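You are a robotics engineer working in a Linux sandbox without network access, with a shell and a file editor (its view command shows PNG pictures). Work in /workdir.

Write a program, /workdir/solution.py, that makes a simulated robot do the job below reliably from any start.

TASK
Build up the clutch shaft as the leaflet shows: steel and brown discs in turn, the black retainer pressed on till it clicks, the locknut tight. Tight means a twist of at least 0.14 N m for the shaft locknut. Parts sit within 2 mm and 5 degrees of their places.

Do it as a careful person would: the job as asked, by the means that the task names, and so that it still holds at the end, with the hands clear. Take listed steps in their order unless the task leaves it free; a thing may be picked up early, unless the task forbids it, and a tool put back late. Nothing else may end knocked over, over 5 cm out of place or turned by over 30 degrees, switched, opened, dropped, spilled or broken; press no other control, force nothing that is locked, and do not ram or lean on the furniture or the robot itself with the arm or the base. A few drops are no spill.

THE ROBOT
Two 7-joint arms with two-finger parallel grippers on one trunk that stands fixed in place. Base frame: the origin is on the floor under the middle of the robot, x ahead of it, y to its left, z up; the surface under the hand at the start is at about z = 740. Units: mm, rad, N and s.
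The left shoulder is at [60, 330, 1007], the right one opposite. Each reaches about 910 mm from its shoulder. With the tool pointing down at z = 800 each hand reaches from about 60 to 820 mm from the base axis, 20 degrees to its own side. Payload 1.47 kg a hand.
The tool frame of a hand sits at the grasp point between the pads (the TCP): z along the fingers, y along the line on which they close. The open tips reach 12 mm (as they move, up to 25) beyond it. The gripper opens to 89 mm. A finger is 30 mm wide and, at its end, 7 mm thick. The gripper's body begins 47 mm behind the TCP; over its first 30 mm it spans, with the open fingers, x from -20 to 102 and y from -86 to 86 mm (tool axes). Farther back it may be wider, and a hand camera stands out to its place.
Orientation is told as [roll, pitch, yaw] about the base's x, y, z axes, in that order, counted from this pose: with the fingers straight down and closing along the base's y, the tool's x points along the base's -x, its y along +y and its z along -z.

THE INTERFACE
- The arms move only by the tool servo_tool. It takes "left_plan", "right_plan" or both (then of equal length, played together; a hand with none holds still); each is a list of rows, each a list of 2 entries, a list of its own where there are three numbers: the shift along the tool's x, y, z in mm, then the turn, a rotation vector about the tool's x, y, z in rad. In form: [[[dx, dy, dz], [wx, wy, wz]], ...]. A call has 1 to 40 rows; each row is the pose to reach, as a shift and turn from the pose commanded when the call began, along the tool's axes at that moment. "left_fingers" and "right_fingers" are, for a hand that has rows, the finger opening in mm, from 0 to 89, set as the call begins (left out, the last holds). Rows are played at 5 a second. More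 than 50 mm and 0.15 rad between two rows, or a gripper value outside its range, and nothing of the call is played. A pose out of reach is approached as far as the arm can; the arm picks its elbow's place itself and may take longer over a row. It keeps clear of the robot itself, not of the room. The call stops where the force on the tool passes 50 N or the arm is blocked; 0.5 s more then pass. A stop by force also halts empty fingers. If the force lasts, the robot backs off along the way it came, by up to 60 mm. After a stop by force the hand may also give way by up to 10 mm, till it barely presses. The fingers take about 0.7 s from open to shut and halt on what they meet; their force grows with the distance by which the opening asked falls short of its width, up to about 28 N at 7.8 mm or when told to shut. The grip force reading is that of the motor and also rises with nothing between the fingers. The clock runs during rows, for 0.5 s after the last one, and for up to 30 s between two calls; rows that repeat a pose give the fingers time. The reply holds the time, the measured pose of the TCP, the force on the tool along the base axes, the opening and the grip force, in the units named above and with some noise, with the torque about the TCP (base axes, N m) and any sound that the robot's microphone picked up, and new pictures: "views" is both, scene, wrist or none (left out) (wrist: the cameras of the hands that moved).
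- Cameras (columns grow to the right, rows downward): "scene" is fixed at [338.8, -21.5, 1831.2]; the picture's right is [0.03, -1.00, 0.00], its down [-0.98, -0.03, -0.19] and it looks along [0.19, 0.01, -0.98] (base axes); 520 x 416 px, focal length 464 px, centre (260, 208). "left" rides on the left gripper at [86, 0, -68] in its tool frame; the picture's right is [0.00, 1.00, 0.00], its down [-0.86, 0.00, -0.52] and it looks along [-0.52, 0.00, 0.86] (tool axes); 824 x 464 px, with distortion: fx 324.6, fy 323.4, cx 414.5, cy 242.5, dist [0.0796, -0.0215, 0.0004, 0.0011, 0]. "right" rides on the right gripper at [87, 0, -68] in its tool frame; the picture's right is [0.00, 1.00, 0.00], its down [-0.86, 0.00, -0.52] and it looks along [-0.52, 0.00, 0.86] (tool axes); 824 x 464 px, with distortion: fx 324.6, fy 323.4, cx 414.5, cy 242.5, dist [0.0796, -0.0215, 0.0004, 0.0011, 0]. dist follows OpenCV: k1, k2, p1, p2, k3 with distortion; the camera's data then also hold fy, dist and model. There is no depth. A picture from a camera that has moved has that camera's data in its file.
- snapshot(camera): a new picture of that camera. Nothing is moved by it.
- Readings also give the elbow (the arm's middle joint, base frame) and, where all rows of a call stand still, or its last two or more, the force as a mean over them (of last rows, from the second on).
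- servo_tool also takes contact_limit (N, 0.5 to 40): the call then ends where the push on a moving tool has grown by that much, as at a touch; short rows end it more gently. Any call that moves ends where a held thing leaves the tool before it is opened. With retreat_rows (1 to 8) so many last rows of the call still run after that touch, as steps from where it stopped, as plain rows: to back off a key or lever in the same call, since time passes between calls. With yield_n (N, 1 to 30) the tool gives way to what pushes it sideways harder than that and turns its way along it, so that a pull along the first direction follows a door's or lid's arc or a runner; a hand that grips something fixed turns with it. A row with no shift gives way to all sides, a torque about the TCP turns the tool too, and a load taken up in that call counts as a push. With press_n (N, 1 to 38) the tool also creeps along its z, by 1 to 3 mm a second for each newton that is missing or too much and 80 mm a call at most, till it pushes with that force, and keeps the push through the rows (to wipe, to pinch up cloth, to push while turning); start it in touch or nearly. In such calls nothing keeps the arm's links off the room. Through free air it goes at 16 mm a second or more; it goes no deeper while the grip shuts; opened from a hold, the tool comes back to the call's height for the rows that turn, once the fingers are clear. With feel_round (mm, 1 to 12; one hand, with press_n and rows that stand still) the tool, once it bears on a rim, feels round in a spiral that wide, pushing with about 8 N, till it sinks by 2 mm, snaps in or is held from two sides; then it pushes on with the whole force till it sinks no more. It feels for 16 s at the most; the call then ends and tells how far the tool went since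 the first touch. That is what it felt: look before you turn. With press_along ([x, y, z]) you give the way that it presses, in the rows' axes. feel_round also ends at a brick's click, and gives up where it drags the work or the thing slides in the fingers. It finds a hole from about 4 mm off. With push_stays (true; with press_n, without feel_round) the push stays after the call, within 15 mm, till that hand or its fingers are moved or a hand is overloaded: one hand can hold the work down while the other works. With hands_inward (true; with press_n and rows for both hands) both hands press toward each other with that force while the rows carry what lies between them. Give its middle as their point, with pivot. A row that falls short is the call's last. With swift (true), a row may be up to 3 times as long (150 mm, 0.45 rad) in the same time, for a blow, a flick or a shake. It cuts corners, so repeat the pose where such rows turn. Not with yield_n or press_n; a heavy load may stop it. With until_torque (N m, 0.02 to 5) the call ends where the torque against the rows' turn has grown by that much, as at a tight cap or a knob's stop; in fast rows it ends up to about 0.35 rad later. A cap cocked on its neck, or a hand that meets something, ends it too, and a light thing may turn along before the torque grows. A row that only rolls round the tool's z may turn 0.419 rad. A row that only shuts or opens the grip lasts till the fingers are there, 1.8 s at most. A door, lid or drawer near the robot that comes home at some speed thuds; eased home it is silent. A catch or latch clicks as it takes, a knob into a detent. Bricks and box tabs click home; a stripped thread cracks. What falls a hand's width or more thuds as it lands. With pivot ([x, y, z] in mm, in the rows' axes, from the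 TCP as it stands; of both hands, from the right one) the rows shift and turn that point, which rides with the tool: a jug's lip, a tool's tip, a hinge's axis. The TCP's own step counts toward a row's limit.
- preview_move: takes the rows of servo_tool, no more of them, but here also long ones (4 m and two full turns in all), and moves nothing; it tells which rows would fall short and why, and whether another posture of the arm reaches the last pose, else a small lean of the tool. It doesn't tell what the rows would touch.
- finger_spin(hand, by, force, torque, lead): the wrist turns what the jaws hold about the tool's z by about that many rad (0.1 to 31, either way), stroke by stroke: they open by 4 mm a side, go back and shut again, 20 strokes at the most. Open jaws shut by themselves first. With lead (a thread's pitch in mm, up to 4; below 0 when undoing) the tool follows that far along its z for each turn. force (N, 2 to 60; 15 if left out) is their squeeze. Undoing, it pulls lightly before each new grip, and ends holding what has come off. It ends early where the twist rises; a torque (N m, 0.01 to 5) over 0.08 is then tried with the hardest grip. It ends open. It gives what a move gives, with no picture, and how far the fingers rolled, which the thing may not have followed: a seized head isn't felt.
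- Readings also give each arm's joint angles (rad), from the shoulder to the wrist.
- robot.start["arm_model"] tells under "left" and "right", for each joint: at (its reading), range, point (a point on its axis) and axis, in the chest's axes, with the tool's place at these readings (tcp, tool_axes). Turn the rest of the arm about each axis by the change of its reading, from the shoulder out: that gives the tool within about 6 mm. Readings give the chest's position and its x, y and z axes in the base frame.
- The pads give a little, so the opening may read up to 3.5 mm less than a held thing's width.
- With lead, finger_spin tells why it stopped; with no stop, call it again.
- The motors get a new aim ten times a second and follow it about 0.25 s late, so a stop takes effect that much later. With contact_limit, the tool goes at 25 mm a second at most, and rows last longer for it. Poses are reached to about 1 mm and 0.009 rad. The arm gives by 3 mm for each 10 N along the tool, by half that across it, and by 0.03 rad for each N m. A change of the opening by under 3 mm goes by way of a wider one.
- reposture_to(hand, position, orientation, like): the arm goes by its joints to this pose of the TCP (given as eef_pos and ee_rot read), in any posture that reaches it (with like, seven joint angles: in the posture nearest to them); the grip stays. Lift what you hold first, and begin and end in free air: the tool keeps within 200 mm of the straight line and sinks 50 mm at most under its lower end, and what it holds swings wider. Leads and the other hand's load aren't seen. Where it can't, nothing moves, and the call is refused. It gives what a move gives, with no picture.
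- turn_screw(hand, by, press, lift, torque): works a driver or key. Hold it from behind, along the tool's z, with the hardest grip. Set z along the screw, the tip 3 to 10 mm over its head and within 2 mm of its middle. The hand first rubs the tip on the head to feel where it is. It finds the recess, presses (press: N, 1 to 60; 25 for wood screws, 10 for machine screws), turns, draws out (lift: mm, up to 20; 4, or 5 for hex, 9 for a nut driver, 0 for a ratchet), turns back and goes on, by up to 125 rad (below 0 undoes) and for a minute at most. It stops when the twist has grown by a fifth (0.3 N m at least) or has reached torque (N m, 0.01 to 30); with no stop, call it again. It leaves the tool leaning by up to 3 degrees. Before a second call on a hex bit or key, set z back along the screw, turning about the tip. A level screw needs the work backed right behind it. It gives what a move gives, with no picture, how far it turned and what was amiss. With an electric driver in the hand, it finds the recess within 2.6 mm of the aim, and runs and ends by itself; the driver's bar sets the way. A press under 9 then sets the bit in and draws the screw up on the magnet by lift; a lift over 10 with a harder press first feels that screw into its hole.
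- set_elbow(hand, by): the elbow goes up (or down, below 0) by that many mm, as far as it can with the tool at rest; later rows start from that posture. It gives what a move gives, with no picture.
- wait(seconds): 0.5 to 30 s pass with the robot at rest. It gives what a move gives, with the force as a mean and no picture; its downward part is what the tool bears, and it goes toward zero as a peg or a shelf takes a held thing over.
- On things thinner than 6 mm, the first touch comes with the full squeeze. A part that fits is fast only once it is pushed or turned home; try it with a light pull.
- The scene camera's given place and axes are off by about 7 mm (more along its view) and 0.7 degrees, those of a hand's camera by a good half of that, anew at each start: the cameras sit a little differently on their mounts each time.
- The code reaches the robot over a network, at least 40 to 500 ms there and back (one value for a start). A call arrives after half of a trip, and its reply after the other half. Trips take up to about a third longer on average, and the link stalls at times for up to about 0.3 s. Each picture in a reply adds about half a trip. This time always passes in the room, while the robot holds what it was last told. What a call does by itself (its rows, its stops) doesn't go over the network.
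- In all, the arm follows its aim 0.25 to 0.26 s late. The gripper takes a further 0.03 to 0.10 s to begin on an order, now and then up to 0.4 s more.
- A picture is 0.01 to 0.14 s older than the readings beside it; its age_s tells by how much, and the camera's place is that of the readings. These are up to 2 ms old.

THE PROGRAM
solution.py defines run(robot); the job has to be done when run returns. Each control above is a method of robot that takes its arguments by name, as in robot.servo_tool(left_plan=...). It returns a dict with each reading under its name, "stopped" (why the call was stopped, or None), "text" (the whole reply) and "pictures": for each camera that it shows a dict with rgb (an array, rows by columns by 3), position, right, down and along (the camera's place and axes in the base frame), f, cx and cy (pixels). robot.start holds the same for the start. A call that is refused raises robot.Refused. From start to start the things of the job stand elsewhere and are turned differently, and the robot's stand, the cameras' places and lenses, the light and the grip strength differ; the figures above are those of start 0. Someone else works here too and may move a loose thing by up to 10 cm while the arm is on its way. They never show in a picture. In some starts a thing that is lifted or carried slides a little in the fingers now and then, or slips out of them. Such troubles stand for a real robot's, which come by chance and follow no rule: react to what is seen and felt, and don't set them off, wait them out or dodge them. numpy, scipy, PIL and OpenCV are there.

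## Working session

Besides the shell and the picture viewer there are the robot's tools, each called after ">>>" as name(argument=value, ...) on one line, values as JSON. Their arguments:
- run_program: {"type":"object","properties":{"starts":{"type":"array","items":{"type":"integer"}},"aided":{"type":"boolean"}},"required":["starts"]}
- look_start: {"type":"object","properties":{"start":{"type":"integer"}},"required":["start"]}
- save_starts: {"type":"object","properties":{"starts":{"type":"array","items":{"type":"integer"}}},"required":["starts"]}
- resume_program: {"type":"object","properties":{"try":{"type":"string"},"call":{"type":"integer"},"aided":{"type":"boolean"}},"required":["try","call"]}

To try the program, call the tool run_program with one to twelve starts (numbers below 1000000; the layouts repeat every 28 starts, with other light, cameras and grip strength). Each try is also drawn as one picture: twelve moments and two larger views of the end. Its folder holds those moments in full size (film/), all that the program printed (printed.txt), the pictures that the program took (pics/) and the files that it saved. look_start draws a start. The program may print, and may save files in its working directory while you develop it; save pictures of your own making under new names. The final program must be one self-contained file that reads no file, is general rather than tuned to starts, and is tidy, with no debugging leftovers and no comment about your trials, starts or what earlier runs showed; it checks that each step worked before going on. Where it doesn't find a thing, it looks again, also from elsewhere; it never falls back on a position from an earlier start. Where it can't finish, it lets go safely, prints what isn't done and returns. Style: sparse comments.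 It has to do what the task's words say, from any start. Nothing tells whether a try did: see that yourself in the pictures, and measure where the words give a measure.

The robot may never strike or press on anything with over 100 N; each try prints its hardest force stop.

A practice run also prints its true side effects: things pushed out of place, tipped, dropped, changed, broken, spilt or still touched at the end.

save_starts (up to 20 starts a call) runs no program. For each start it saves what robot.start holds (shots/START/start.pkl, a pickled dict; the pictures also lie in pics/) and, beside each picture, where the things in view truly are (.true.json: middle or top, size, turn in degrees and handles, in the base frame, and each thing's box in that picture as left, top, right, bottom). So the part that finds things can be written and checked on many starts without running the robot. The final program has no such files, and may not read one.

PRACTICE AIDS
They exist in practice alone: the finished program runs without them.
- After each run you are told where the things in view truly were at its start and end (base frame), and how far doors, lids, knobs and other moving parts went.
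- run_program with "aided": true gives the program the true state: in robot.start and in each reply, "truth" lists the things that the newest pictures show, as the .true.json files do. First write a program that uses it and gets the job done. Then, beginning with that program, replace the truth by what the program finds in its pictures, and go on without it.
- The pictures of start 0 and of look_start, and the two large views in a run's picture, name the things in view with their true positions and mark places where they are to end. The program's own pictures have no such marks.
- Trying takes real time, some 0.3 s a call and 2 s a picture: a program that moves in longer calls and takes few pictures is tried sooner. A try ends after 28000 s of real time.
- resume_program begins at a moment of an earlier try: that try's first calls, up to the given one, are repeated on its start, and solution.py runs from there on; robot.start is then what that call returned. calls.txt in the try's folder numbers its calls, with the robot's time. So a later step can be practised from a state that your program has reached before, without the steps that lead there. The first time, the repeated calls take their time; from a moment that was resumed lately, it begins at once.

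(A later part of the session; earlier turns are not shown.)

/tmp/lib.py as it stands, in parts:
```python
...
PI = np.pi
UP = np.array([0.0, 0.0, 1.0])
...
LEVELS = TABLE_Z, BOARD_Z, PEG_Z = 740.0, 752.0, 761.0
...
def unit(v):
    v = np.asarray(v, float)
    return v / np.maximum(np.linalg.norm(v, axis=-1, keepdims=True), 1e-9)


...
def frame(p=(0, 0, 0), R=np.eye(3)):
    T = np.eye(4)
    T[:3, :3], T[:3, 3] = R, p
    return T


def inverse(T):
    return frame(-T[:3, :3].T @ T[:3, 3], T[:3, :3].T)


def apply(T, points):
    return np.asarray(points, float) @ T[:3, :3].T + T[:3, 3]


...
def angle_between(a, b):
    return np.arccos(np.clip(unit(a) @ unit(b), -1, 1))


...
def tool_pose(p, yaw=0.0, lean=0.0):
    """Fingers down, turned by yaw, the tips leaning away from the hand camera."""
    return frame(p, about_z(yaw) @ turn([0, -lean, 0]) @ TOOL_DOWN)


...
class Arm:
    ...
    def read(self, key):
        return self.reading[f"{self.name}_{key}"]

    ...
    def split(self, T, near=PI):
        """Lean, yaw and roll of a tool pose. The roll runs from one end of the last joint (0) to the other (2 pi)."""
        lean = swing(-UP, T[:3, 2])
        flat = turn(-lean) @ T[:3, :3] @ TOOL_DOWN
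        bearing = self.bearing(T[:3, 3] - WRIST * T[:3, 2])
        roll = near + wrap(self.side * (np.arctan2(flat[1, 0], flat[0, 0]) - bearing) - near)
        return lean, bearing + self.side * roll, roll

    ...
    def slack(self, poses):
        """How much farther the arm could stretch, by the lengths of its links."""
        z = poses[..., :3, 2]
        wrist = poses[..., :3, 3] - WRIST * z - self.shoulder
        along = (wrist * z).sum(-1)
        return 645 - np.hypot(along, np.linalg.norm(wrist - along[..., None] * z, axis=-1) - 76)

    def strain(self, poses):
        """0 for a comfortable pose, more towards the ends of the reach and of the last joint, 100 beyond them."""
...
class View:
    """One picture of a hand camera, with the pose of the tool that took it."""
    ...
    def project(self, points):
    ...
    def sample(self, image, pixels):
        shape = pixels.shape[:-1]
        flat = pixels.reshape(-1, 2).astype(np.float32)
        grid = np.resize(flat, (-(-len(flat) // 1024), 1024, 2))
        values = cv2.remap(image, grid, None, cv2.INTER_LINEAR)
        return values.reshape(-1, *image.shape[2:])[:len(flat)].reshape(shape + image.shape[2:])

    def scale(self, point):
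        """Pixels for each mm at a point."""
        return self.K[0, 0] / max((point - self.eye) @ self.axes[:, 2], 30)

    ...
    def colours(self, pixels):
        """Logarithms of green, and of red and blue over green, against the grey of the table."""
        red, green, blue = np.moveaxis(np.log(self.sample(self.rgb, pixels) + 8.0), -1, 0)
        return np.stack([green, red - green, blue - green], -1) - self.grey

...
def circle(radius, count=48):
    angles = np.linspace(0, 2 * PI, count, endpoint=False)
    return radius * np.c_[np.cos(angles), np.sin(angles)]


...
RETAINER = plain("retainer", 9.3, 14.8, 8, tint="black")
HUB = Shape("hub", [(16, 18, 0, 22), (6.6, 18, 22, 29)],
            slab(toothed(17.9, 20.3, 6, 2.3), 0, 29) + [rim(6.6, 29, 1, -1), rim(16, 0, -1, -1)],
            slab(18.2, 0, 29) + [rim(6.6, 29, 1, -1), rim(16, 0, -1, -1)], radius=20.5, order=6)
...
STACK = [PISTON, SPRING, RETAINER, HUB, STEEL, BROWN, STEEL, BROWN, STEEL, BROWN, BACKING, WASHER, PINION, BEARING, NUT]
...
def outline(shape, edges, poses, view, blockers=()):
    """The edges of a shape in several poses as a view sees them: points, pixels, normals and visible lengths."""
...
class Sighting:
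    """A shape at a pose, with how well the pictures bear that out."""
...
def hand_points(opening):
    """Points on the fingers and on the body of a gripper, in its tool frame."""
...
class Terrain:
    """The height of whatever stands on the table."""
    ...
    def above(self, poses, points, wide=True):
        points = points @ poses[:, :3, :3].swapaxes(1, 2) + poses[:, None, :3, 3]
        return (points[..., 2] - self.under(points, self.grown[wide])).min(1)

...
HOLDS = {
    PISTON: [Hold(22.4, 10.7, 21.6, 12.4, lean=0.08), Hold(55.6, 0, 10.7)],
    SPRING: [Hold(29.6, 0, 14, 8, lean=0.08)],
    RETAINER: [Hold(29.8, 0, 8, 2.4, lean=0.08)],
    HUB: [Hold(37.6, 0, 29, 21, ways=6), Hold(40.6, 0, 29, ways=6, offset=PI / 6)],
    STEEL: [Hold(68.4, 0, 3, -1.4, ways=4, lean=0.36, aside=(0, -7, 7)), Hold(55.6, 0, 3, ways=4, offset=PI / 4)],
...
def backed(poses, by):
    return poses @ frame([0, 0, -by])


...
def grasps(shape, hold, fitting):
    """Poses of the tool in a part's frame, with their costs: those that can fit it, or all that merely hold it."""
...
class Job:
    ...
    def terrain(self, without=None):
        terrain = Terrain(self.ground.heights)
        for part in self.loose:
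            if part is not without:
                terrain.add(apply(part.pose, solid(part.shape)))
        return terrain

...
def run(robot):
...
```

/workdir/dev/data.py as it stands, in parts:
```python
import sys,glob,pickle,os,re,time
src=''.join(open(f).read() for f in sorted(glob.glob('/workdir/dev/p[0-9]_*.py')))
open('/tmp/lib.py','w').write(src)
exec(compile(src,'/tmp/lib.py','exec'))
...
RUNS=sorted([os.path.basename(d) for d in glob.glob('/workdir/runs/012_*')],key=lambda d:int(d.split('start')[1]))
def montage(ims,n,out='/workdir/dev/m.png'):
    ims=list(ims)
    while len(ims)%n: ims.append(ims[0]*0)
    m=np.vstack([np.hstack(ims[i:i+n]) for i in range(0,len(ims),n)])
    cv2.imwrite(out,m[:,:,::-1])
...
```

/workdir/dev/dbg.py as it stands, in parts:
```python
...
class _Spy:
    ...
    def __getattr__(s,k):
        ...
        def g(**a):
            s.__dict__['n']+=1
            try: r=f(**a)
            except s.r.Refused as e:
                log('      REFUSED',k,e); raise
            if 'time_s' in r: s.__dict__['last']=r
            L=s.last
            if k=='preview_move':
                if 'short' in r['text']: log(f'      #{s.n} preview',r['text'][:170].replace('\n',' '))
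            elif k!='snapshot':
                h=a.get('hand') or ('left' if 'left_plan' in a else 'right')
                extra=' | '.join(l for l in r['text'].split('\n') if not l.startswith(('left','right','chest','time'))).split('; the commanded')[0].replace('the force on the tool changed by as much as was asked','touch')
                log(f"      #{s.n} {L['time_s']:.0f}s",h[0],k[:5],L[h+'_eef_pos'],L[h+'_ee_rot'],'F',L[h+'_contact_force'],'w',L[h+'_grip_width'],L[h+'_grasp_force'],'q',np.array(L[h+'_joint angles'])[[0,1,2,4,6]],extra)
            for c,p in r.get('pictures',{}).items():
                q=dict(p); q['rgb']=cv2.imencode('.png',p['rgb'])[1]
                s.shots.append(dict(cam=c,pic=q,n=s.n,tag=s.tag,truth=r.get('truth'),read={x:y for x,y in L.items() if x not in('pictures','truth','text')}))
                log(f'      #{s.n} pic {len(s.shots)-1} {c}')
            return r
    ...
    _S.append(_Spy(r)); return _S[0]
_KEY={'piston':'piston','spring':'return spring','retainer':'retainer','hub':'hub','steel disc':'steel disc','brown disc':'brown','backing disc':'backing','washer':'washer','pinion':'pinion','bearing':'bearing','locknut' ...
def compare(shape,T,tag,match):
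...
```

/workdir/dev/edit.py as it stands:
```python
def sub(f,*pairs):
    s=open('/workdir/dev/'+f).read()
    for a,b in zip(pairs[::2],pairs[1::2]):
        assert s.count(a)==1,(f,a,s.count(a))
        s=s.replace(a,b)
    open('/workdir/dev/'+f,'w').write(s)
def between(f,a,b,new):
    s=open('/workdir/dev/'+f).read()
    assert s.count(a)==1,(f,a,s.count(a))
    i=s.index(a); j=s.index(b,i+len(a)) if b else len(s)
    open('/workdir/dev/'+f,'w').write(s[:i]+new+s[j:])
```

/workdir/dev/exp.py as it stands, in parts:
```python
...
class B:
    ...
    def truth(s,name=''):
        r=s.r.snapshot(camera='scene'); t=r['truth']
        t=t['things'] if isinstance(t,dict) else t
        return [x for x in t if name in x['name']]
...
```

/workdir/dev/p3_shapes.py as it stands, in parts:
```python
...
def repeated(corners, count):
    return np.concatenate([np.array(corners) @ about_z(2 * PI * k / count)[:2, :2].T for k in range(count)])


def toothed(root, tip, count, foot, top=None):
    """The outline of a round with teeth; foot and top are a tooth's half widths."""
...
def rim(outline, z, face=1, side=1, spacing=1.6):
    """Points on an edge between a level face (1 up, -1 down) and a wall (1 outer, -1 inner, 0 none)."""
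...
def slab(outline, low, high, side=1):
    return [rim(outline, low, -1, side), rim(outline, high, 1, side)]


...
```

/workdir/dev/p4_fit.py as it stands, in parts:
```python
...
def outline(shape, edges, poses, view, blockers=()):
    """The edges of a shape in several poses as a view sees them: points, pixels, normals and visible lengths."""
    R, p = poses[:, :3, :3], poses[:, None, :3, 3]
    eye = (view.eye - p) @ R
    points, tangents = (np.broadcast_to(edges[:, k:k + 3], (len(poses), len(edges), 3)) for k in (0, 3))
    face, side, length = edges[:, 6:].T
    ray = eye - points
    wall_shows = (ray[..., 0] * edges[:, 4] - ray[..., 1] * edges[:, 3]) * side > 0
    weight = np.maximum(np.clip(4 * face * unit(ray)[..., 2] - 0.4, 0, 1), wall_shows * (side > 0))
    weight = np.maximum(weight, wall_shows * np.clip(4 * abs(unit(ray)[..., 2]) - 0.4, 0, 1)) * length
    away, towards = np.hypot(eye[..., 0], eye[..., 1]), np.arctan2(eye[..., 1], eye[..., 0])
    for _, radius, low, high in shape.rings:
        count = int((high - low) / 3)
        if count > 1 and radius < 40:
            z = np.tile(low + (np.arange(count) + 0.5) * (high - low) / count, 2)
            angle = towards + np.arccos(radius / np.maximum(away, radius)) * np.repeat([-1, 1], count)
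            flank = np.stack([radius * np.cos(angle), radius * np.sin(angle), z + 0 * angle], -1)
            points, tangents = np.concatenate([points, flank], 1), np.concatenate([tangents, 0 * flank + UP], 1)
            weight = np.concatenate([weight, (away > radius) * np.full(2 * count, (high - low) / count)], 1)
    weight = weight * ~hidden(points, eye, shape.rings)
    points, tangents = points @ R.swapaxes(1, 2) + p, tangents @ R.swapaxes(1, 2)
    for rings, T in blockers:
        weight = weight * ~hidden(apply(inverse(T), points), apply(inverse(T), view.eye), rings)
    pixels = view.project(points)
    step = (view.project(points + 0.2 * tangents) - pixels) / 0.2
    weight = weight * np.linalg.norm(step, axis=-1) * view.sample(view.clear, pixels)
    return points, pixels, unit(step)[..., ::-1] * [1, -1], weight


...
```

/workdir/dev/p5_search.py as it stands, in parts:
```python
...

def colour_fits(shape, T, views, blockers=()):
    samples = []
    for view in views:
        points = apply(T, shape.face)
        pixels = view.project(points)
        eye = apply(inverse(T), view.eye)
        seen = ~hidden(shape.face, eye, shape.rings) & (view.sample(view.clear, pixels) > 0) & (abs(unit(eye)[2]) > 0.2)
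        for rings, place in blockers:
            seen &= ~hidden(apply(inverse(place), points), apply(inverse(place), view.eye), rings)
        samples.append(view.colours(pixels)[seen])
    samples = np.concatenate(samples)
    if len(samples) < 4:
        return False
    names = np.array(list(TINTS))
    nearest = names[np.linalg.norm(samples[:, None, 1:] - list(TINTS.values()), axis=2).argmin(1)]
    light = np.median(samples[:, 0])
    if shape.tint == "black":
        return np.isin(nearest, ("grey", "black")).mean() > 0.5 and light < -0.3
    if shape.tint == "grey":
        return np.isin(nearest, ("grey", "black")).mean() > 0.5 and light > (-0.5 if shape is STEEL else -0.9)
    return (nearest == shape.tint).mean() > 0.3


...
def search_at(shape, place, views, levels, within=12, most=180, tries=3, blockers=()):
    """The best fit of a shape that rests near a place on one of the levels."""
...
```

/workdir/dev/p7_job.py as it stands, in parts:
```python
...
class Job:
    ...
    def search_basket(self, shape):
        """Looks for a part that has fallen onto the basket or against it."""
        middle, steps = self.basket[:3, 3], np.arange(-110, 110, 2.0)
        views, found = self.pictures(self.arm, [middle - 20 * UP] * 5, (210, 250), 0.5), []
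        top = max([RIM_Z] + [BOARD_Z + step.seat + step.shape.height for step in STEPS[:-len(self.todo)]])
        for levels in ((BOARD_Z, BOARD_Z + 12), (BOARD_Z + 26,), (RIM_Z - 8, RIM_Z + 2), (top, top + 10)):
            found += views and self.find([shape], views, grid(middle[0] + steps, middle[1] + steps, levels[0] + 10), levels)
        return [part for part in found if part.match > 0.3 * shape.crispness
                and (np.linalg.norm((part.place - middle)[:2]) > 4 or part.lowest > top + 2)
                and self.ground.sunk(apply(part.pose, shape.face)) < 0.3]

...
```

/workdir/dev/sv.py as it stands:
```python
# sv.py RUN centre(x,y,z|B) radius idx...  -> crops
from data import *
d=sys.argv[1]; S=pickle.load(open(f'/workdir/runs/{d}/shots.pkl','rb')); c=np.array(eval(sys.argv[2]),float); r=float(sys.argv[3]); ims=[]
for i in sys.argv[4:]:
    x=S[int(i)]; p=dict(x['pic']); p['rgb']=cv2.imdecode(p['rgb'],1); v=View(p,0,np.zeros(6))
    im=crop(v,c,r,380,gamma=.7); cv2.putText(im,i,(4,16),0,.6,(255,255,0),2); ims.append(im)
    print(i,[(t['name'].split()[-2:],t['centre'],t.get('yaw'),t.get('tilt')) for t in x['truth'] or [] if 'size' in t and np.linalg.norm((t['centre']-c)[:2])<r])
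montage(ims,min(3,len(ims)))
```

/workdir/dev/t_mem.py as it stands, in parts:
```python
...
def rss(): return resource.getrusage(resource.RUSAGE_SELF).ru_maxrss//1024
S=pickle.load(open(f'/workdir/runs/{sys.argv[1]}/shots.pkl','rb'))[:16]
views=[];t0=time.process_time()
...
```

```bash
cd /workdir/dev; cat p3_shapes.py
```

```text
# ---------------------------------------------------------------- the parts

def circle(radius, count=48):
    angles = np.linspace(0, 2 * PI, count, endpoint=False)
    return radius * np.c_[np.cos(angles), np.sin(angles)]


def repeated(corners, count):
    return np.concatenate([np.array(corners) @ about_z(2 * PI * k / count)[:2, :2].T for k in range(count)])


def toothed(root, tip, count, foot, top=None):
    """The outline of a round with teeth; foot and top are a tooth's half widths."""
    top = top or foot
    start = np.arcsin(foot / root)
    arc = np.linspace(start, 2 * PI / count - start, max(2, 36 // count))
    x = np.sqrt(tip ** 2 - top ** 2)
    return repeated([(x, -top), (x, top)] + list(root * np.c_[np.cos(arc), np.sin(arc)]), count)


def rim(outline, z, face=1, side=1, spacing=1.6):
    """Points on an edge between a level face (1 up, -1 down) and a wall (1 outer, -1 inner, 0 none)."""
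    corners = circle(outline) if np.isscalar(outline) else np.asarray(outline, float)
    steps = np.roll(corners, -1, 0) - corners
    ends = np.cumsum(np.linalg.norm(steps, axis=1))
    count = int(np.clip(ends[-1] / spacing, 14, 200))
    along = (np.arange(count) + 0.5) * ends[-1] / count
    k = np.searchsorted(ends, along)
    tangent = unit(steps[k])
    place = corners[k] + steps[k] - tangent * (ends[k] - along)[:, None]
    return np.c_[place, np.full(count, z), tangent, np.zeros(count), np.tile([face, side, ends[-1] / count], (count, 1))]


def slab(outline, low, high, side=1):
    return [rim(outline, low, -1, side), rim(outline, high, 1, side)]


def hidden(points, eye, rings):
    """Whether solid rings (inner, outer, low, high) stand between the points and the eye."""
    ray = eye - points
    x, y, z = points[..., 0], points[..., 1], points[..., 2]
    a = ray[..., 0] ** 2 + ray[..., 1] ** 2 + 1e-6
    b, c = x * ray[..., 0] + y * ray[..., 1], x * x + y * y
    rise = np.where(abs(ray[..., 2]) < 1e-3, 1e-3, ray[..., 2])
    hit = np.zeros(a.shape, bool)
    for inner, outer, low, high in rings:
        s, t = np.clip((low + 0.3 - z) / rise, 0, 1), np.clip((high - 0.3 - z) / rise, 0, 1)
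        s, t = np.minimum(s, t), np.maximum(s, t)
        first, nearest, last = (c + k * (2 * b + a * k) for k in (s, np.clip(-b / a, s, t), t))
        hit |= (t > s) & (nearest < (outer - 0.3) ** 2) & (np.maximum(first, last) > (inner + 0.3) * inner)
    return hit


class Shape:
    """What a part looks like. Its frame sits half way up its axis."""

    def __init__(self, name, rings, edges, rough=None, radius=None, order=0, reversible=False, tint="grey",
                 face=None, grain=0.8):
        self.name, self.order, self.reversible, self.tint, self.grain = name, order, reversible, tint, grain
        self.crispness = 1.0 if grain < 1 else 0.7
        self.height = max(ring[3] for ring in rings)
        self.radius = radius or max(ring[1] for ring in rings)
        middle = self.height / 2
        self.rings = np.array(rings, float) - [0, 0, middle, middle]
        self.edges = np.concatenate(edges) - np.eye(9)[2] * middle
        self.rough = np.concatenate(rough or edges)[::2] * np.r_[np.ones(8), 2] - np.eye(9)[2] * middle
        self.hull = np.concatenate([np.c_[circle(r, 24), np.full(24, z)] for _, r, *ends in self.rings for z in ends])
        self.face = np.concatenate([np.c_[circle(face or (inner + outer) / 2, 16), np.full(16, z)]
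                                    for inner, outer, *ends in self.rings for z in ends])

    def depth(self, R):
        """How far the part reaches below its middle when it is turned by R."""
        return -(self.hull @ R[2]).min()


def plain(name, hole, outer, height, marks=(), **options):
    edges = slab(outer, 0, height) + slab(hole, 0, height, -1) + [e for r in marks for e in slab(r, 0, height, 0)]
    return Shape(name, [(hole, outer, 0, height)], edges, reversible=True, **options)


def lugged(name, height, tint):
    bore = slab(21.55, 0, height, -1)
    return Shape(name, [(21.5, 27.5, 0, height)], slab(toothed(27.8, 35.05, 4, 6.9), 0, height) + bore,
                 slab(27.5, 0, height) + bore, radius=34, order=4, reversible=True, tint=tint)


HEXAGON = circle(12.4, 6)
PISTON = Shape("piston", [(9.4, 27.6, 0, 10.7), (9.4, 11.2, 10.7, 21.6)],
               slab(27.6, 0, 10.7) + [rim(11.3, 21.6)] + slab(9.4, 0, 21.6, -1))
SPRING = Shape("spring", [(12.6, 15, 0, 14)], slab(14.9, 0.6, 13.4) + slab(12.7, 0.6, 13.4, -1),
               reversible=True, tint="green")
RETAINER = plain("retainer", 9.3, 14.8, 8, tint="black")
HUB = Shape("hub", [(16, 18, 0, 22), (6.6, 18, 22, 29)],
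            slab(toothed(17.9, 20.3, 6, 2.3), 0, 29) + [rim(6.6, 29, 1, -1), rim(16, 0, -1, -1)],
            slab(18.2, 0, 29) + [rim(6.6, 29, 1, -1), rim(16, 0, -1, -1)], radius=20.5, order=6)
STEEL = lugged("steel disc", 3, "grey")
BACKING = lugged("backing disc", 8, "black")
BROWN = Shape("brown disc", [(21.5, 27.5, 0, 3)], slab(27.5, 0, 3) + slab(toothed(18.8, 21.9, 6, 5.0, 5.6), 0, 3, -1),
              slab(27.5, 0, 3) + slab(20, 0, 3, -1), order=6, reversible=True, tint="brown")
WASHER = plain("washer", 6.4, 13.9, 3, tint="brass")
PINION = Shape("pinion", [(6.2, 23.5, 0, 16)],
               [rim(toothed(21.5, 25.7, 22, 2.4, 0.8), 16)] + slab(6.2, 0, 16, -1),
               slab(23.8, 0, 16) + slab(6.2, 0, 16, -1), radius=25.6, order=22, reversible=True, grain=2.2)
BEARING = plain("bearing", 6.3, 15.8, 10, marks=(8.6, 13.3), tint="blue", face=11)
NUT = Shape("locknut", [(5.5, 14, 0, 4.2), (5.5, 11, 4.2, 14)],
            slab(14, 0, 4.2) + [rim(HEXAGON, 14)] + slab(5.7, 0, 14, -1),
            slab(14, 0, 4.2) + [rim(11.4, 14)] + slab(5.7, 0, 14, -1), order=6)

CORNERS, LEAFLET_SIZE = repeated([(1, -1)], 4), (210, 164)
SQUARE = 55 * CORNERS
RIM = np.concatenate([rim(34, 69), rim(29, 69, 1, -1)])
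BASKET = Shape("basket", [(0, 55, 0, 12), (0, 49, 12, 26), (29, 34, 26, 69), (0, 8, 26, 64), (0, 5.5, 64, 100),
                          (0, 4.7, 100, 118)],
               [rim(SQUARE, 12), RIM[abs(RIM[:, :2]).min(1) > 9], rim(4.3, 118)]
               + [rim(circle(4.3) + corner, 12, 1, 0) for corner in SQUARE * 47 / 55], radius=70, order=4)
BASKET_RIM = BASKET.edges[BASKET.edges[:, 2] == 69 - BASKET.height / 2]
BOARD = Shape("board", [(0, 0, 0, 0)], [rim(CORNERS * (150, 370), 0)], radius=400, order=2)
LEAFLET = Shape("leaflet", [(0, 0, 0, 0)], [rim(CORNERS * LEAFLET_SIZE, 0)], radius=260, order=2)

STACK = [PISTON, SPRING, RETAINER, HUB, STEEL, BROWN, STEEL, BROWN, STEEL, BROWN, BACKING, WASHER, PINION, BEARING, NUT]
PEGGED = (STEEL, BROWN, BACKING, WASHER)
```

```bash
cd /workdir/dev; cat > off.py <<'E'
import sys,glob,pickle,os,re,time
src=''.join(open(f).read() for f in sorted(glob.glob('/workdir/dev/p[0-9]_*.py')))
open('/tmp/lib.py','w').write(src)
exec(compile(src,'/tmp/lib.py','exec'))
np.set_printoptions(precision=2,suppress=True,linewidth=170)
def log(*a): print(*a)
KEY={'piston':'piston','spring':'return spring','retainer':'retainer','hub':'hub','steel disc':'steel disc','brown disc':'brown','backing disc':'backing','washer':'washer','pinion':'pinion','bearing':'bearing','locknut':'locknut','basket':'basket'}
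def compare(shape,T,tag,match): print(f"  {tag} {shape.name} {T[:3,3]} tilt {np.degrees(angle_between(T[:3,2],UP)):.0f} m {match:.2f}")
class Fake:
    class Refused(Exception): pass
def load(run,n=None):
    d=f'/workdir/runs/{run}'; r=Fake(); r.start=pickle.load(open(f"/workdir/shots/{int(run.split('start')[1])%28}/start.pkl",'rb'))
    job=Job(r); n=n or min(int(re.findall(r'state(\d+)',f)[0]) for f in glob.glob(d+'/state*.pkl'))
    s=pickle.load(open(f'{d}/state{n}.pkl','rb')); job.todo=job.todo[-s['todo']:]; job.basket,job.hub=s['basket'],s['hub']
    job.ground=Terrain(cv2.imdecode(s['ground'],-1).astype(np.float32)/50+700)
    for name,pose,length in s['loose']:
        p=Sighting([x for x in STACK if x.name==name][0],pose,[]); p.length=length; job.loose.append(p)
    for a,x in zip(job.arms,s['arms']): a.__dict__.update(x)
    job.S=pickle.load(open(d+'/shots.pkl','rb')); off=dict(left=0,right=0); cnt=dict(left=0,right=0)
    for x in job.S:
        h=x['cam']; p=dict(x['pic'],rgb=np.zeros((2,2,3))); e=np.array(x['read'][h+'_eef_pos'])-View(p,0,np.zeros(6)).tool[:3,3]; cnt[h]=min(cnt[h]+1,4); off[h]=off[h]+(e-off[h])/cnt[h]; x['off']=off[h]
    def view(i):
        x=job.S[i]; a=job.arms[x['cam']=='right']
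        return View(dict(x['pic'],rgb=cv2.imdecode(x['pic']['rgb'],1)),x['read'][a.name+'_grip_width'],a.mount_error,x['off'],a.grey)
    job.view=view
    job.truth=lambda i,shape: [t for t in job.S[i]['truth'] or [] if KEY[shape.name] in t['name'] and 'size' in t]
    return job
def show(job,items,out='/workdir/dev/m.png',size=300,cols=4):
    ims=[]
    for i,shape,T in items:
        v=job.view(i); c=v.project(T[:3,3]); r=max(20,int(2.2*shape.radius*v.scale(T[:3,3]))); k=size/(2*r)
        M=np.array([[k,0,-k*(c[0]-r)],[0,k,-k*(c[1]-r)]]); im=cv2.warpAffine(v.rgb,M,(size,size),flags=cv2.INTER_CUBIC)[...,::-1].copy()
        _,px,_,w=outline(shape,shape.edges,T[None],v)
        for p in px[0][w[0]>0]: cv2.circle(im,tuple(int(u) for u in M@np.r_[p,1]),1,(0,0,255),-1)
        cv2.putText(im,str(i),(4,16),0,0.5,(0,255,255),1); ims.append(im)
    ims+=[0*ims[0]]*(-len(ims)%cols)
    cv2.imwrite(out,np.vstack([np.hstack(ims[k:k+cols]) for k in range(0,len(ims),cols)]))
E
cat > /tmp/t1.py <<'E'
from off import *
j=load('026_start43')
h=j.terrain().heights
im=cv2.applyColorMap(np.clip((h-735)*1.5,0,255).astype(np.uint8),cv2.COLORMAP_TURBO)
cv2.circle(im,(int((234+900)/2),int((894-100)/2)),7,(255,255,255),1)
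cv2.imwrite('m.png',im[::-1,::-1][50:450,150:750])
part=Sighting(RETAINER,frame([893.8,234.2,744]),[])
t=j.terrain(); arm=j.arms[0]; hold=HOLDS[RETAINER][0]
local,cost=grasps(RETAINER,hold,False); poses=part.pose@local
st=np.maximum(arm.strain(poses),arm.strain(backed(poses,45))); k=(st<50)&(poses[:,2,2]<-0.3)
print(len(poses),k.sum())
P=poses[k]; tips=np.concatenate([hand_points(w)[0] for w in (hold.width,hold.width+8)])
room=t.above(P,tips,wide=False); body=t.above(P,hand_points(hold.width+8)[1])
print((room>0.5).sum(),(body>4).sum(),((room>0.5)&(body>4)).sum())
for i in np.argsort(-room)[:8]: print(room[i],body[i],P[i][:3,2],P[i][:3,0],arm.slack(P[i]))
for lean in (0.4,0.5,0.6,0.7,0.8): print(lean,arm.slack(tool_pose([880,234,760],0,lean)),arm.slack(tool_pose([880,234,760],PI,-lean)),arm.strain(tool_pose([880,234,760],0,lean)),arm.strain(tool_pose([880,234,760],PI,-lean)))
E
PYTHONPATH=. python /tmp/t1.py
```

```text
Traceback (most recent call last):
  File "/tmp/t1.py", line 1, in <module>
    from off import *
  File "/workdir/dev/off.py", line 4, in <module>
    exec(compile(src,'/tmp/lib.py','exec'))
    ~~~~^^^^^^^^^^^^^^^^^^^^^^^^^^^^^^^^^^^
  File "/tmp/lib.py", line 7, in <module>
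    import cv2
ModuleNotFoundError: No module named 'cv2'
```

View /workdir/dev/m.png

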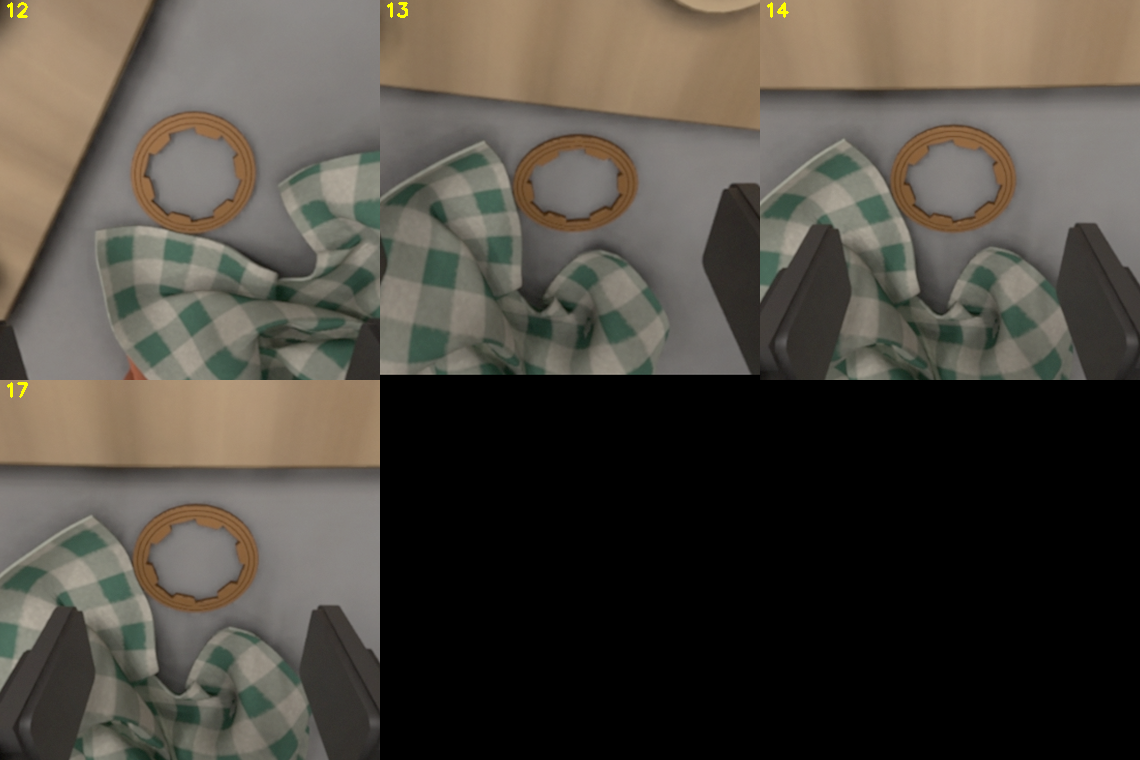

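```bash
cd /workdir/dev; echo $PYTHONPATH; cp /tmp/t1.py t1.py; python t1.py
```

```text
52080 1884
0 211 0
0.46722022916947026 -7.441680002029329 [ 0.53 -0.3  -0.79] [-0.69  0.4  -0.61] 5.649892564226434
0.46722022916947026 -116.87434360143789 [ 0.59 -0.16 -0.79] [ 0.77 -0.21  0.61] 15.026608390067167
0.46722022916947026 -77.4927929871842 [ 0.61 -0.   -0.79] [ 0.79 -0.    0.61] 15.57265204165833
0.46722022916947026 -103.13435336706289 [ 0.53 -0.3  -0.79] [ 0.69 -0.4   0.61] 5.649892564226434
-0.7228097812673013 -82.10280590777722 [ 0.61 -0.   -0.79] [ 0.79 -0.    0.61] 14.509937032452058
-0.7228097812673013 -104.32438337749954 [ 0.53 -0.3  -0.79] [ 0.69 -0.4   0.61] 4.6947055305416825
-0.7228097812673013 -8.631710012466101 [ 0.53 -0.3  -0.79] [-0.69  0.4  -0.61] 4.694705530541569
-0.7228097812673013 -118.06437361187454 [ 0.59 -0.16 -0.79] [ 0.77 -0.21  0.61] 13.970083247814728
0.4 -16.85565207700165 -16.85565207700165 103.5451944219756 102.19278260385008
0.5 0.3245585021846864 0.3245585021846864 102.67999829783112 101.33377207489076
0.6 14.88142972179753 14.88142972179753 101.94593293044512 0.6059285139101235
0.7 26.49462273836093 26.49462273836093 101.4338438568709 0.1
0.8 34.90397051167213 34.90397051167213 101.42785640148901 0.1
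```

View /workdir/dev/m.png

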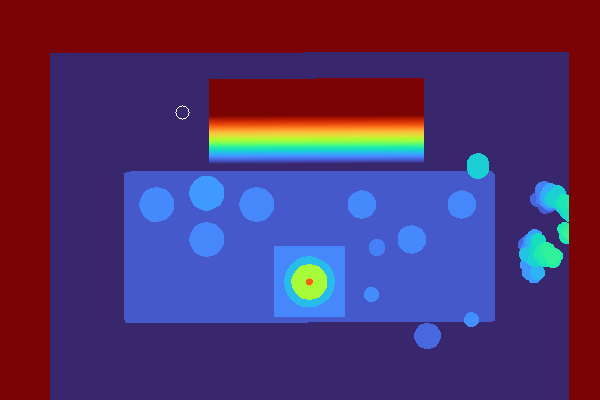

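```bash
cd /workdir; sed -n '/STEP retainer 0/,/STEP hub 8/p' runs/026_start29/log.txt | grep -v "^      #\|hover\|   basket" | grep -v "found \(steel\|brown\|back\|wash\|pin\|bear\|lock\)" | cut -c1-150 | head -70; sed -n '/STEP spring 0/,/STEP spring 6/p' runs/026_start40/log.txt | grep -v "^      #\|hover\|   basket" | grep -v "found \(steel\|brown\|back\|wash\|pin\|bear\|lock\|hub\|ret\)" | cut -c1-150 | head -40
```

```text
STEP retainer 0
  close retainer [402.07 140.96 744.12] tilt 0 yaw 0 m 0.79 | err [ 0.07 -0.04  0.12] true tilt 0
  plan left 0.0 True 43.8 [ 0.    0.   -1.    0.    0.   23.31]
  before retainer [402.19 140.9  744.  ] tilt 0 yaw -0 m 0.77 | err [ 0.19 -0.1   0.  ] true tilt 0
MISHAP the retainer was not gripped as meant
STEP retainer 1
MISHAP the retainer is not where it was
STEP retainer 2
  found retainer [315.36 176.51 743.65] tilt 1 yaw 0 m 0.74 | err [-0.64  0.51 -0.35] true tilt 0
  close retainer [315.18 176.27 742.9 ] tilt 1 yaw 0 m 0.79 | err [-0.82  0.27 -1.1 ] true tilt 0
  plan left 0.0 True 43.8 [ 0.    0.   -1.    0.    0.   23.31]
  before retainer [315.31 176.43 743.99] tilt 0 yaw 0 m 0.73 | err [-0.69  0.43 -0.01] true tilt 0
DROP retainer [496.79 -48.35 909.51] 93
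MISHAP the retainer slipped from the fingers
STEP retainer 3
  found retainer [497.12 -47.36 755.76] tilt 2 yaw -0 m 0.74 | err [ 0.12  0.64 -0.24] true tilt 0
  close retainer [497.16 -47.47 755.9 ] tilt 2 yaw 0 m 0.78 | err [ 0.16  0.53 -0.1 ] true tilt 0
  drag [22.96 55.43  0.  ] left (array([ 0.18, -0.18,  0.  ]), np.float64(0.7853981633974482), np.float64(1.5887299384211606))
MISHAP the retainer could not be gripped where it lay
STEP retainer 4
  close retainer [514.49  -6.4  756.14] tilt 2 yaw -64 m 0.83 | err [ 0.49 -0.4   0.14] true tilt 0
  plan left 0.1 True 43.8 [ 0.    0.   -1.    0.    0.   23.31]
  before retainer [514.4   -6.14 755.99] tilt 0 yaw -64 m 0.73 | err [ 0.4  -0.14 -0.01] true tilt 0
  in hand 0 [0.6  0.68 0.69 0.43] moved [-0.01  0.    0.    1.02 -0.32  0.04] retainer [ 556.55 -119.35  885.9 ] tilt 1 yaw -120 m 0.60 | err [ 1.55  
   foot 807.6
   top 0.1 udthudsnap
KEEP 12 call 298
STEP hub 0
  close hub [455.26  20.91 758.63] tilt 20 yaw -28 m 0.51 | err [ 0.26 -0.09 -1.37] true tilt 21 dyaw 1.5
  plan left 0.28 True 51.6 [ 0.    0.   -1.    0.    0.   30.87]
  before hub [455.25  20.83 759.54] tilt 20 yaw -29 m 0.51 | err [ 0.25 -0.17 -0.46] true tilt 21 dyaw 0.9
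DROP hub [475.71 -27.18 927.55] 122
MISHAP the hub slipped from the fingers
STEP hub 1
  found hub [394.39 -28.41 753.91] tilt 180 yaw -112 m 0.55 | err [-0.61 -0.41 -0.09] true tilt 180 dyaw -7.0
  close hub [394.96 -28.28 753.15] tilt 179 yaw -17 m 0.58 | err [-0.04 -0.28 -0.85] true tilt 180 dyaw 27.9
  plan left 8.27 False 54.6 [ 0.5   0.    0.87  0.   -0.   18.59]
  before hub [394.88 -28.43 754.47] tilt 180 yaw -65 m 0.52 | err [-0.12 -0.43  0.47] true tilt 180 dyaw -20.4
STEP hub 2
  in hand 0 [0.4  0.44 0.33 0.22] moved [ 0.02  0.   -0.01 -0.   -0.01  0.08] hub [384.03 -39.1  800.05] tilt 178 yaw -60 m 0.40 | err [ 0.03 -0.1   0
  close hub [555.32  21.93 772.46] tilt 164 yaw 51 m 0.21 | err [-0.68  0.93  1.46] true tilt 90 dyaw 14.2
MISHAP the hub is not where it was
STEP hub 3
  found hub [ 561.58 -118.37  785.63] tilt 149 yaw 96 m 0.26 | err [   5.58 -139.37   14.63] true tilt 90 dyaw -0.6
  found hub [ 554.78 -125.94  796.38] tilt 158 yaw 63 m 0.26 | err [  -1.22 -146.94   25.38] true tilt 90 dyaw 26.5
  found hub [556.11  22.74 772.33] tilt 152 yaw -83 m 0.26 | err [0.11 1.74 1.33] true tilt 90 dyaw 0.5
  close hub [555.74  22.31 771.09] tilt 154 yaw -84 m 0.17 | err [-0.26  1.31  0.09] true tilt 90 dyaw -1.3
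MISHAP the hub is not where it was
STEP hub 4
  found hub [ 549.4  -121.52  797.23] tilt 163 yaw -69 m 0.24 | err [  -6.6  -142.52   26.23] true tilt 90 dyaw 14.0
  found hub [ 650.99 -540.11  763.45] tilt 133 yaw -106 m 0.25 | err [  94.99 -561.11   -7.55] true tilt 90 dyaw -23.4
  close hub [ 646.17 -540.75  761.68] tilt 119 yaw -17 m 0.20 | err [  90.17 -561.75   -9.32] true tilt 90 dyaw 6.4
MISHAP the hub is not where it was
STEP hub 5
  found hub [ 725.38 -622.19  762.81] tilt 103 yaw 177 m 0.24 | err [ 169.38 -643.19   -8.19] true tilt 90 dyaw 19.7
  close hub [ 713.93 -630.86  781.42] tilt 61 yaw -163 m 0.16 | err [ 157.93 -651.86   10.42] true tilt 90 dyaw -20.3
MISHAP the hub is not where it was
STEP hub 6
  found hub [ 659.45 -637.45  774.86] tilt 61 yaw 41 m 0.24 | err [ 103.45 -658.45    3.86] true tilt 90 dyaw 4.0
  close hub [ 666.66 -649.24  775.53] tilt 68 yaw 57 m 0.20 | err [ 110.66 -670.24    4.53] true tilt 90 dyaw 19.6
MISHAP the hub is not where it was
STEP hub 7
MISHAP the hub was not found
STEP hub 8
STEP spring 0
  close spring [805.89 169.34 748.24] tilt 2 yaw 0 m 0.66 | err [-0.11  0.34  1.24] true tilt 0
  plan left 4.07 False 43.6 [ 0.26  0.   -0.97  0.    0.   23.92]
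  before spring [805.91 169.3  747.02] tilt 0 yaw 0 m 0.54 | err [-0.09  0.3   0.02] true tilt 0
STEP spring 1
  in hand 0 [0.64 0.69 0.55 0.41] moved [ 0.    0.    0.   -0.63 -0.12 -0.04] spring [797.37 169.46 796.07] tilt 0 yaw -0 m 0.64 | err [-0.63  0.46  0
MISHAP the spring slipped from the fingers
STEP spring 2
  found spring [686.49 139.6  759.32] tilt 1 yaw 0 m 0.72 | err [-0.51 -0.4   0.32] true tilt 180
  close spring [686.69 139.75 759.34] tilt 1 yaw 0 m 0.77 | err [-0.31 -0.25  0.34] true tilt 180
  plan left 0.1 True 43.6 [ 0.    0.   -1.    0.    0.   25.92]
  before spring [686.58 139.71 759.01] tilt 0 yaw 0 m 0.70 | err [-0.42 -0.29  0.01] true tilt 180
DROP spring [664.37  96.09 914.99] 241
MISHAP the spring slipped from the fingers
STEP spring 3
   top -3.4 thud
MISHAP the spring was not found
STEP spring 4
   top -3.5 
  found spring [ 619.25 -590.6   770.85] tilt 84 yaw -99 m 0.29 | err [ -44.75 -686.6    -0.15] true tilt 178
  close spring [ 621.51 -593.67  778.47] tilt 81 yaw 88 m 0.22 | err [ -42.49 -689.67    7.47] true tilt 178
MISHAP the spring is not where it was
STEP spring 5
MISHAP the spring was not found
STEP spring 6
```

```bash
cd /workdir/dev; sed -n '/STEP hub 2/,/STEP hub 4/p' ../runs/026_start29/log.txt | grep " pic \|close\|found" | cut -c1-60 | tr '\n' ';' | sed 's/  */ /g'; cat > t1.py <<'E'
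from off import *
j=load('026_start29')
ids=[i for i in range(len(j.S)) if any(abs(t['centre'][0]-556)<3 and abs(t['centre'][1]-21)<3 for t in j.truth(i,HUB))]
print(ids[:30]); print(j.truth(ids[0],HUB))
E
python t1.py
```

```text
 #348 pic 79 left; #357 pic 80 left; #361 pic 81 left; close hub [555.32 21.93 772.46] tilt 164 yaw 51 m 0.21 | ; #364 pic 82 left; #367 pic 83 left; #371 pic 84 left; #374 pic 85 left; #377 pic 86 left; #382 pic 87 left; #386 pic 88 left; #389 pic 89 left; #392 pic 90 left; #395 pic 91 left; found hub [ 561.58 -118.37 785.63] tilt 149 yaw 96 m 0.26; found hub [ 554.78 -125.94 796.38] tilt 158 yaw 63 m 0.26; #398 pic 92 left; #401 pic 93 left; #404 pic 94 left; #407 pic 95 left; #410 pic 96 left; #413 pic 97 left; #416 pic 98 left; #419 pic 99 left; #422 pic 100 left; #427 pic 101 right; #431 pic 102 right; #434 pic 103 right; #437 pic 104 right; #440 pic 105 right; #443 pic 106 right; #446 pic 107 right; #449 pic 108 right; #452 pic 109 right; found steel disc [709.86 -14.91 762.52] tilt 0 yaw -0 m 0.; found backing disc [732.72 85.36 764.97] tilt 0 yaw -0 m ; found steel disc [639.7 85.55 762.15] tilt 0 yaw -0 m 0.; found steel disc [709.62 185.63 762.78] tilt 0 yaw 0 m 0.7; found brown disc [ 639.91 -324.88 763.11] tilt 0 yaw 30 m; found brown disc [ 710.09 -424.72 763.06] tilt 1 yaw 30 m; found brown disc [ 709.94 -224.59 763.22] tilt 1 yaw 30 m; found bearing [ 422.6 -229.62 744.8 ] tilt 0 yaw 0 m 0.7; found locknut [ 642.83 -160.64 759.26] tilt 3 yaw 12 m 0.; found washer [ 529.99 -244.54 762.48] tilt 1 yaw 0 m 0.69; found pinion [ 795.5 -460.15 755.11] tilt 15 yaw 126 m 0; found hub [556.11 22.74 772.33] tilt 152 yaw -83 m 0.26 |; #455 pic 110 right; #458 pic 111 right; close hub [555.74 22.31 771.09] tilt 154 yaw -84 m 0.17 |;[80, 81,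 82, 83, 84, 85, 86, 87, 88, 89, 90, 91, 92, 93, 94, 95, 96, 97, 98, 99, 100, 101, 102, 103, 104, 105, 106, 107, 108, 109]
[{'name': 'splined hub', 'centre': [556.0, 21.0, 771.0], 'size': [41.0, 38.0, 29.0], 'yaw': 157.0, 'tilt': 90, 'foot_top_z': [744.0, 798.0]}]
```

```bash
cd /workdir/dev; python sv.py 026_start29 556,21,771 40 80 81 82 84 92 93 110 111 >/dev/null
```

```text
(no output)
```

View /workdir/dev/m.png

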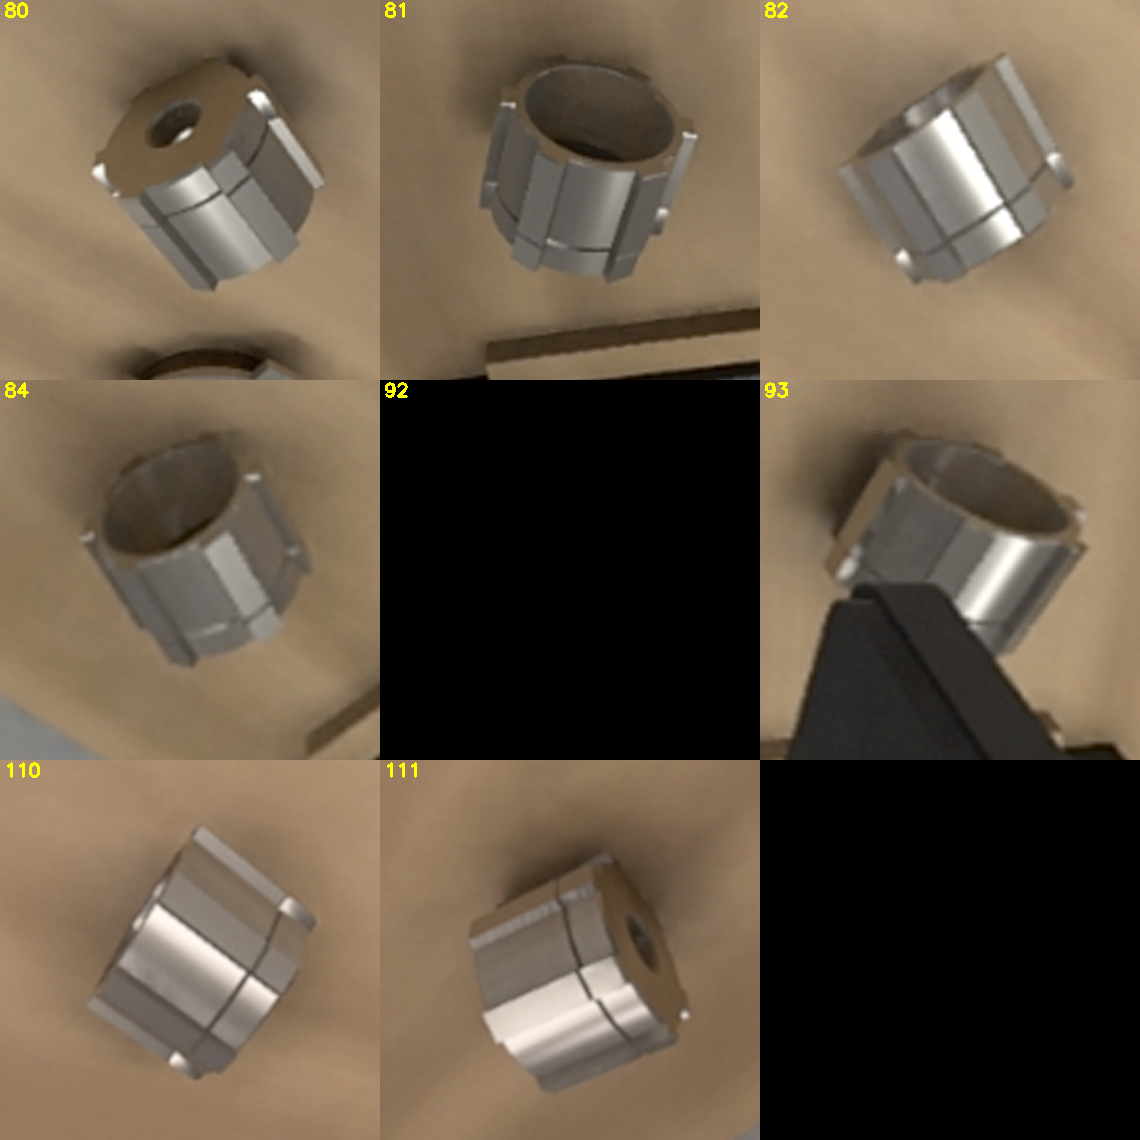

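```bash
cd /workdir/dev; cat edit.py; cp -r /workdir/dev /tmp/dev_026; cat > e6.py <<'E'
from edit import *
sub('p3_shapes.py','''def hidden(points, eye, rings):''','''def ridges(corners, low, high):
    """Points on edges that run along the axis."""
    count = int((high - low) / 3)
    return np.array([(x, y, low + (k + 0.5) * (high - low) / count, 0, 0, 1, 0, 0, (high - low) / count)
                     for (x, y), k in product(corners, range(count))])


def hidden(points, eye, rings):''',
'''        self.face = np.concatenate([np.c_[circle(face or (inner + outer) / 2, 16), np.full(16, z)]
                                    for inner, outer, *ends in self.rings for z in ends])
''','''        bands = [(face or (inner + outer) / 2, z, 0, way) for inner, outer, *ends in self.rings for z, way in zip(ends, (-1, 1))]
        bands += [(outer, (low + high) / 2, 1, 0) for _, outer, low, high in self.rings if tint != "blue" and high - low > 6]
        self.skin, self.normals = (np.concatenate([np.c_[circle(band[k], 16), np.full(16, band[k + 1])] for band in bands])
                                   for k in (0, 2))
''',
'''            slab(toothed(17.9, 20.3, 6, 2.3), 0, 29) + [rim(6.6, 29, 1, -1), rim(16, 0, -1, -1)],
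''','''            slab(toothed(17.9, 20.3, 6, 2.3), 0, 29) + [rim(6.6, 29, 1, -1), rim(16, 0, -1, -1),
                                                        ridges(repeated([(20.1, -2.3), (20.1, 2.3)], 6), 0, 29)],
''')
sub('p4_fit.py','''    weight = np.maximum(weight, wall_shows * np.clip(4 * abs(unit(ray)[..., 2]) - 0.4, 0, 1)) * length
''','''    weight = np.maximum(weight, wall_shows * np.clip(4 * abs(unit(ray)[..., 2]) - 0.4, 0, 1))
    weight = np.maximum(weight, (face == 0) * np.clip(3.5 - 5 * abs(unit(ray)[..., 2]), 0, 1)) * length
''')
between('p5_search.py','def colour_fits(','    samples = np.concatenate(samples)','''def colour_fits(shape, T, views, blockers=()):
    samples, points, normals = [], apply(T, shape.skin), shape.normals @ T[:3, :3].T
    for view in views:
        pixels, rays = view.project(points), unit(view.eye - points)
        facing = (rays * normals).sum(1)
        # Bright steel shows its own colour only where it does not mirror the board.
        seen = (facing > 0.2) & (view.sample(view.clear, pixels) > 0) & (
            (2 * facing * normals[:, 2] - rays[:, 2] > 0.1) | (shape.tint == "blue"))
        for rings, place in [(shape.rings, T), *blockers]:
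            seen &= ~hidden(apply(inverse(place), points), apply(inverse(place), view.eye), rings)
        samples.append(view.colours(pixels)[seen])
''')
sub('p7_job.py','apply(part.pose, shape.face)','apply(part.pose, shape.skin)')
E
python e6.py; cat > t1.py <<'E'
from off import *
j=load('026_start29'); items=[]
for ids in ((80,81),(110,111),(82,83,84,85)):
    V=[j.view(i) for i in ids]; t=time.time()
    s=search_at(HUB,np.array([553,25,760.]),V,LEVELS,14,tries=4); compare(HUB,s.pose,'',s.match); print(time.time()-t)
    items+=[(i,HUB,s.pose) for i in ids]
show(j,items)
E
python t1.py
```

```text
def sub(f,*pairs):
    s=open('/workdir/dev/'+f).read()
    for a,b in zip(pairs[::2],pairs[1::2]):
        assert s.count(a)==1,(f,a,s.count(a))
        s=s.replace(a,b)
    open('/workdir/dev/'+f,'w').write(s)
def between(f,a,b,new):
    s=open('/workdir/dev/'+f).read()
    assert s.count(a)==1,(f,a,s.count(a))
    i=s.index(a); j=s.index(b,i+len(a)) if b else len(s)
    open('/workdir/dev/'+f,'w').write(s[:i]+new+s[j:])
   hub [556.29  21.6  770.42] tilt 90 m 0.42
0.6508841514587402
   hub [555.91  21.2  769.72] tilt 89 m 0.42
0.48150181770324707
   hub [556.03  21.93 771.16] tilt 90 m 0.45
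0.919044017791748
```

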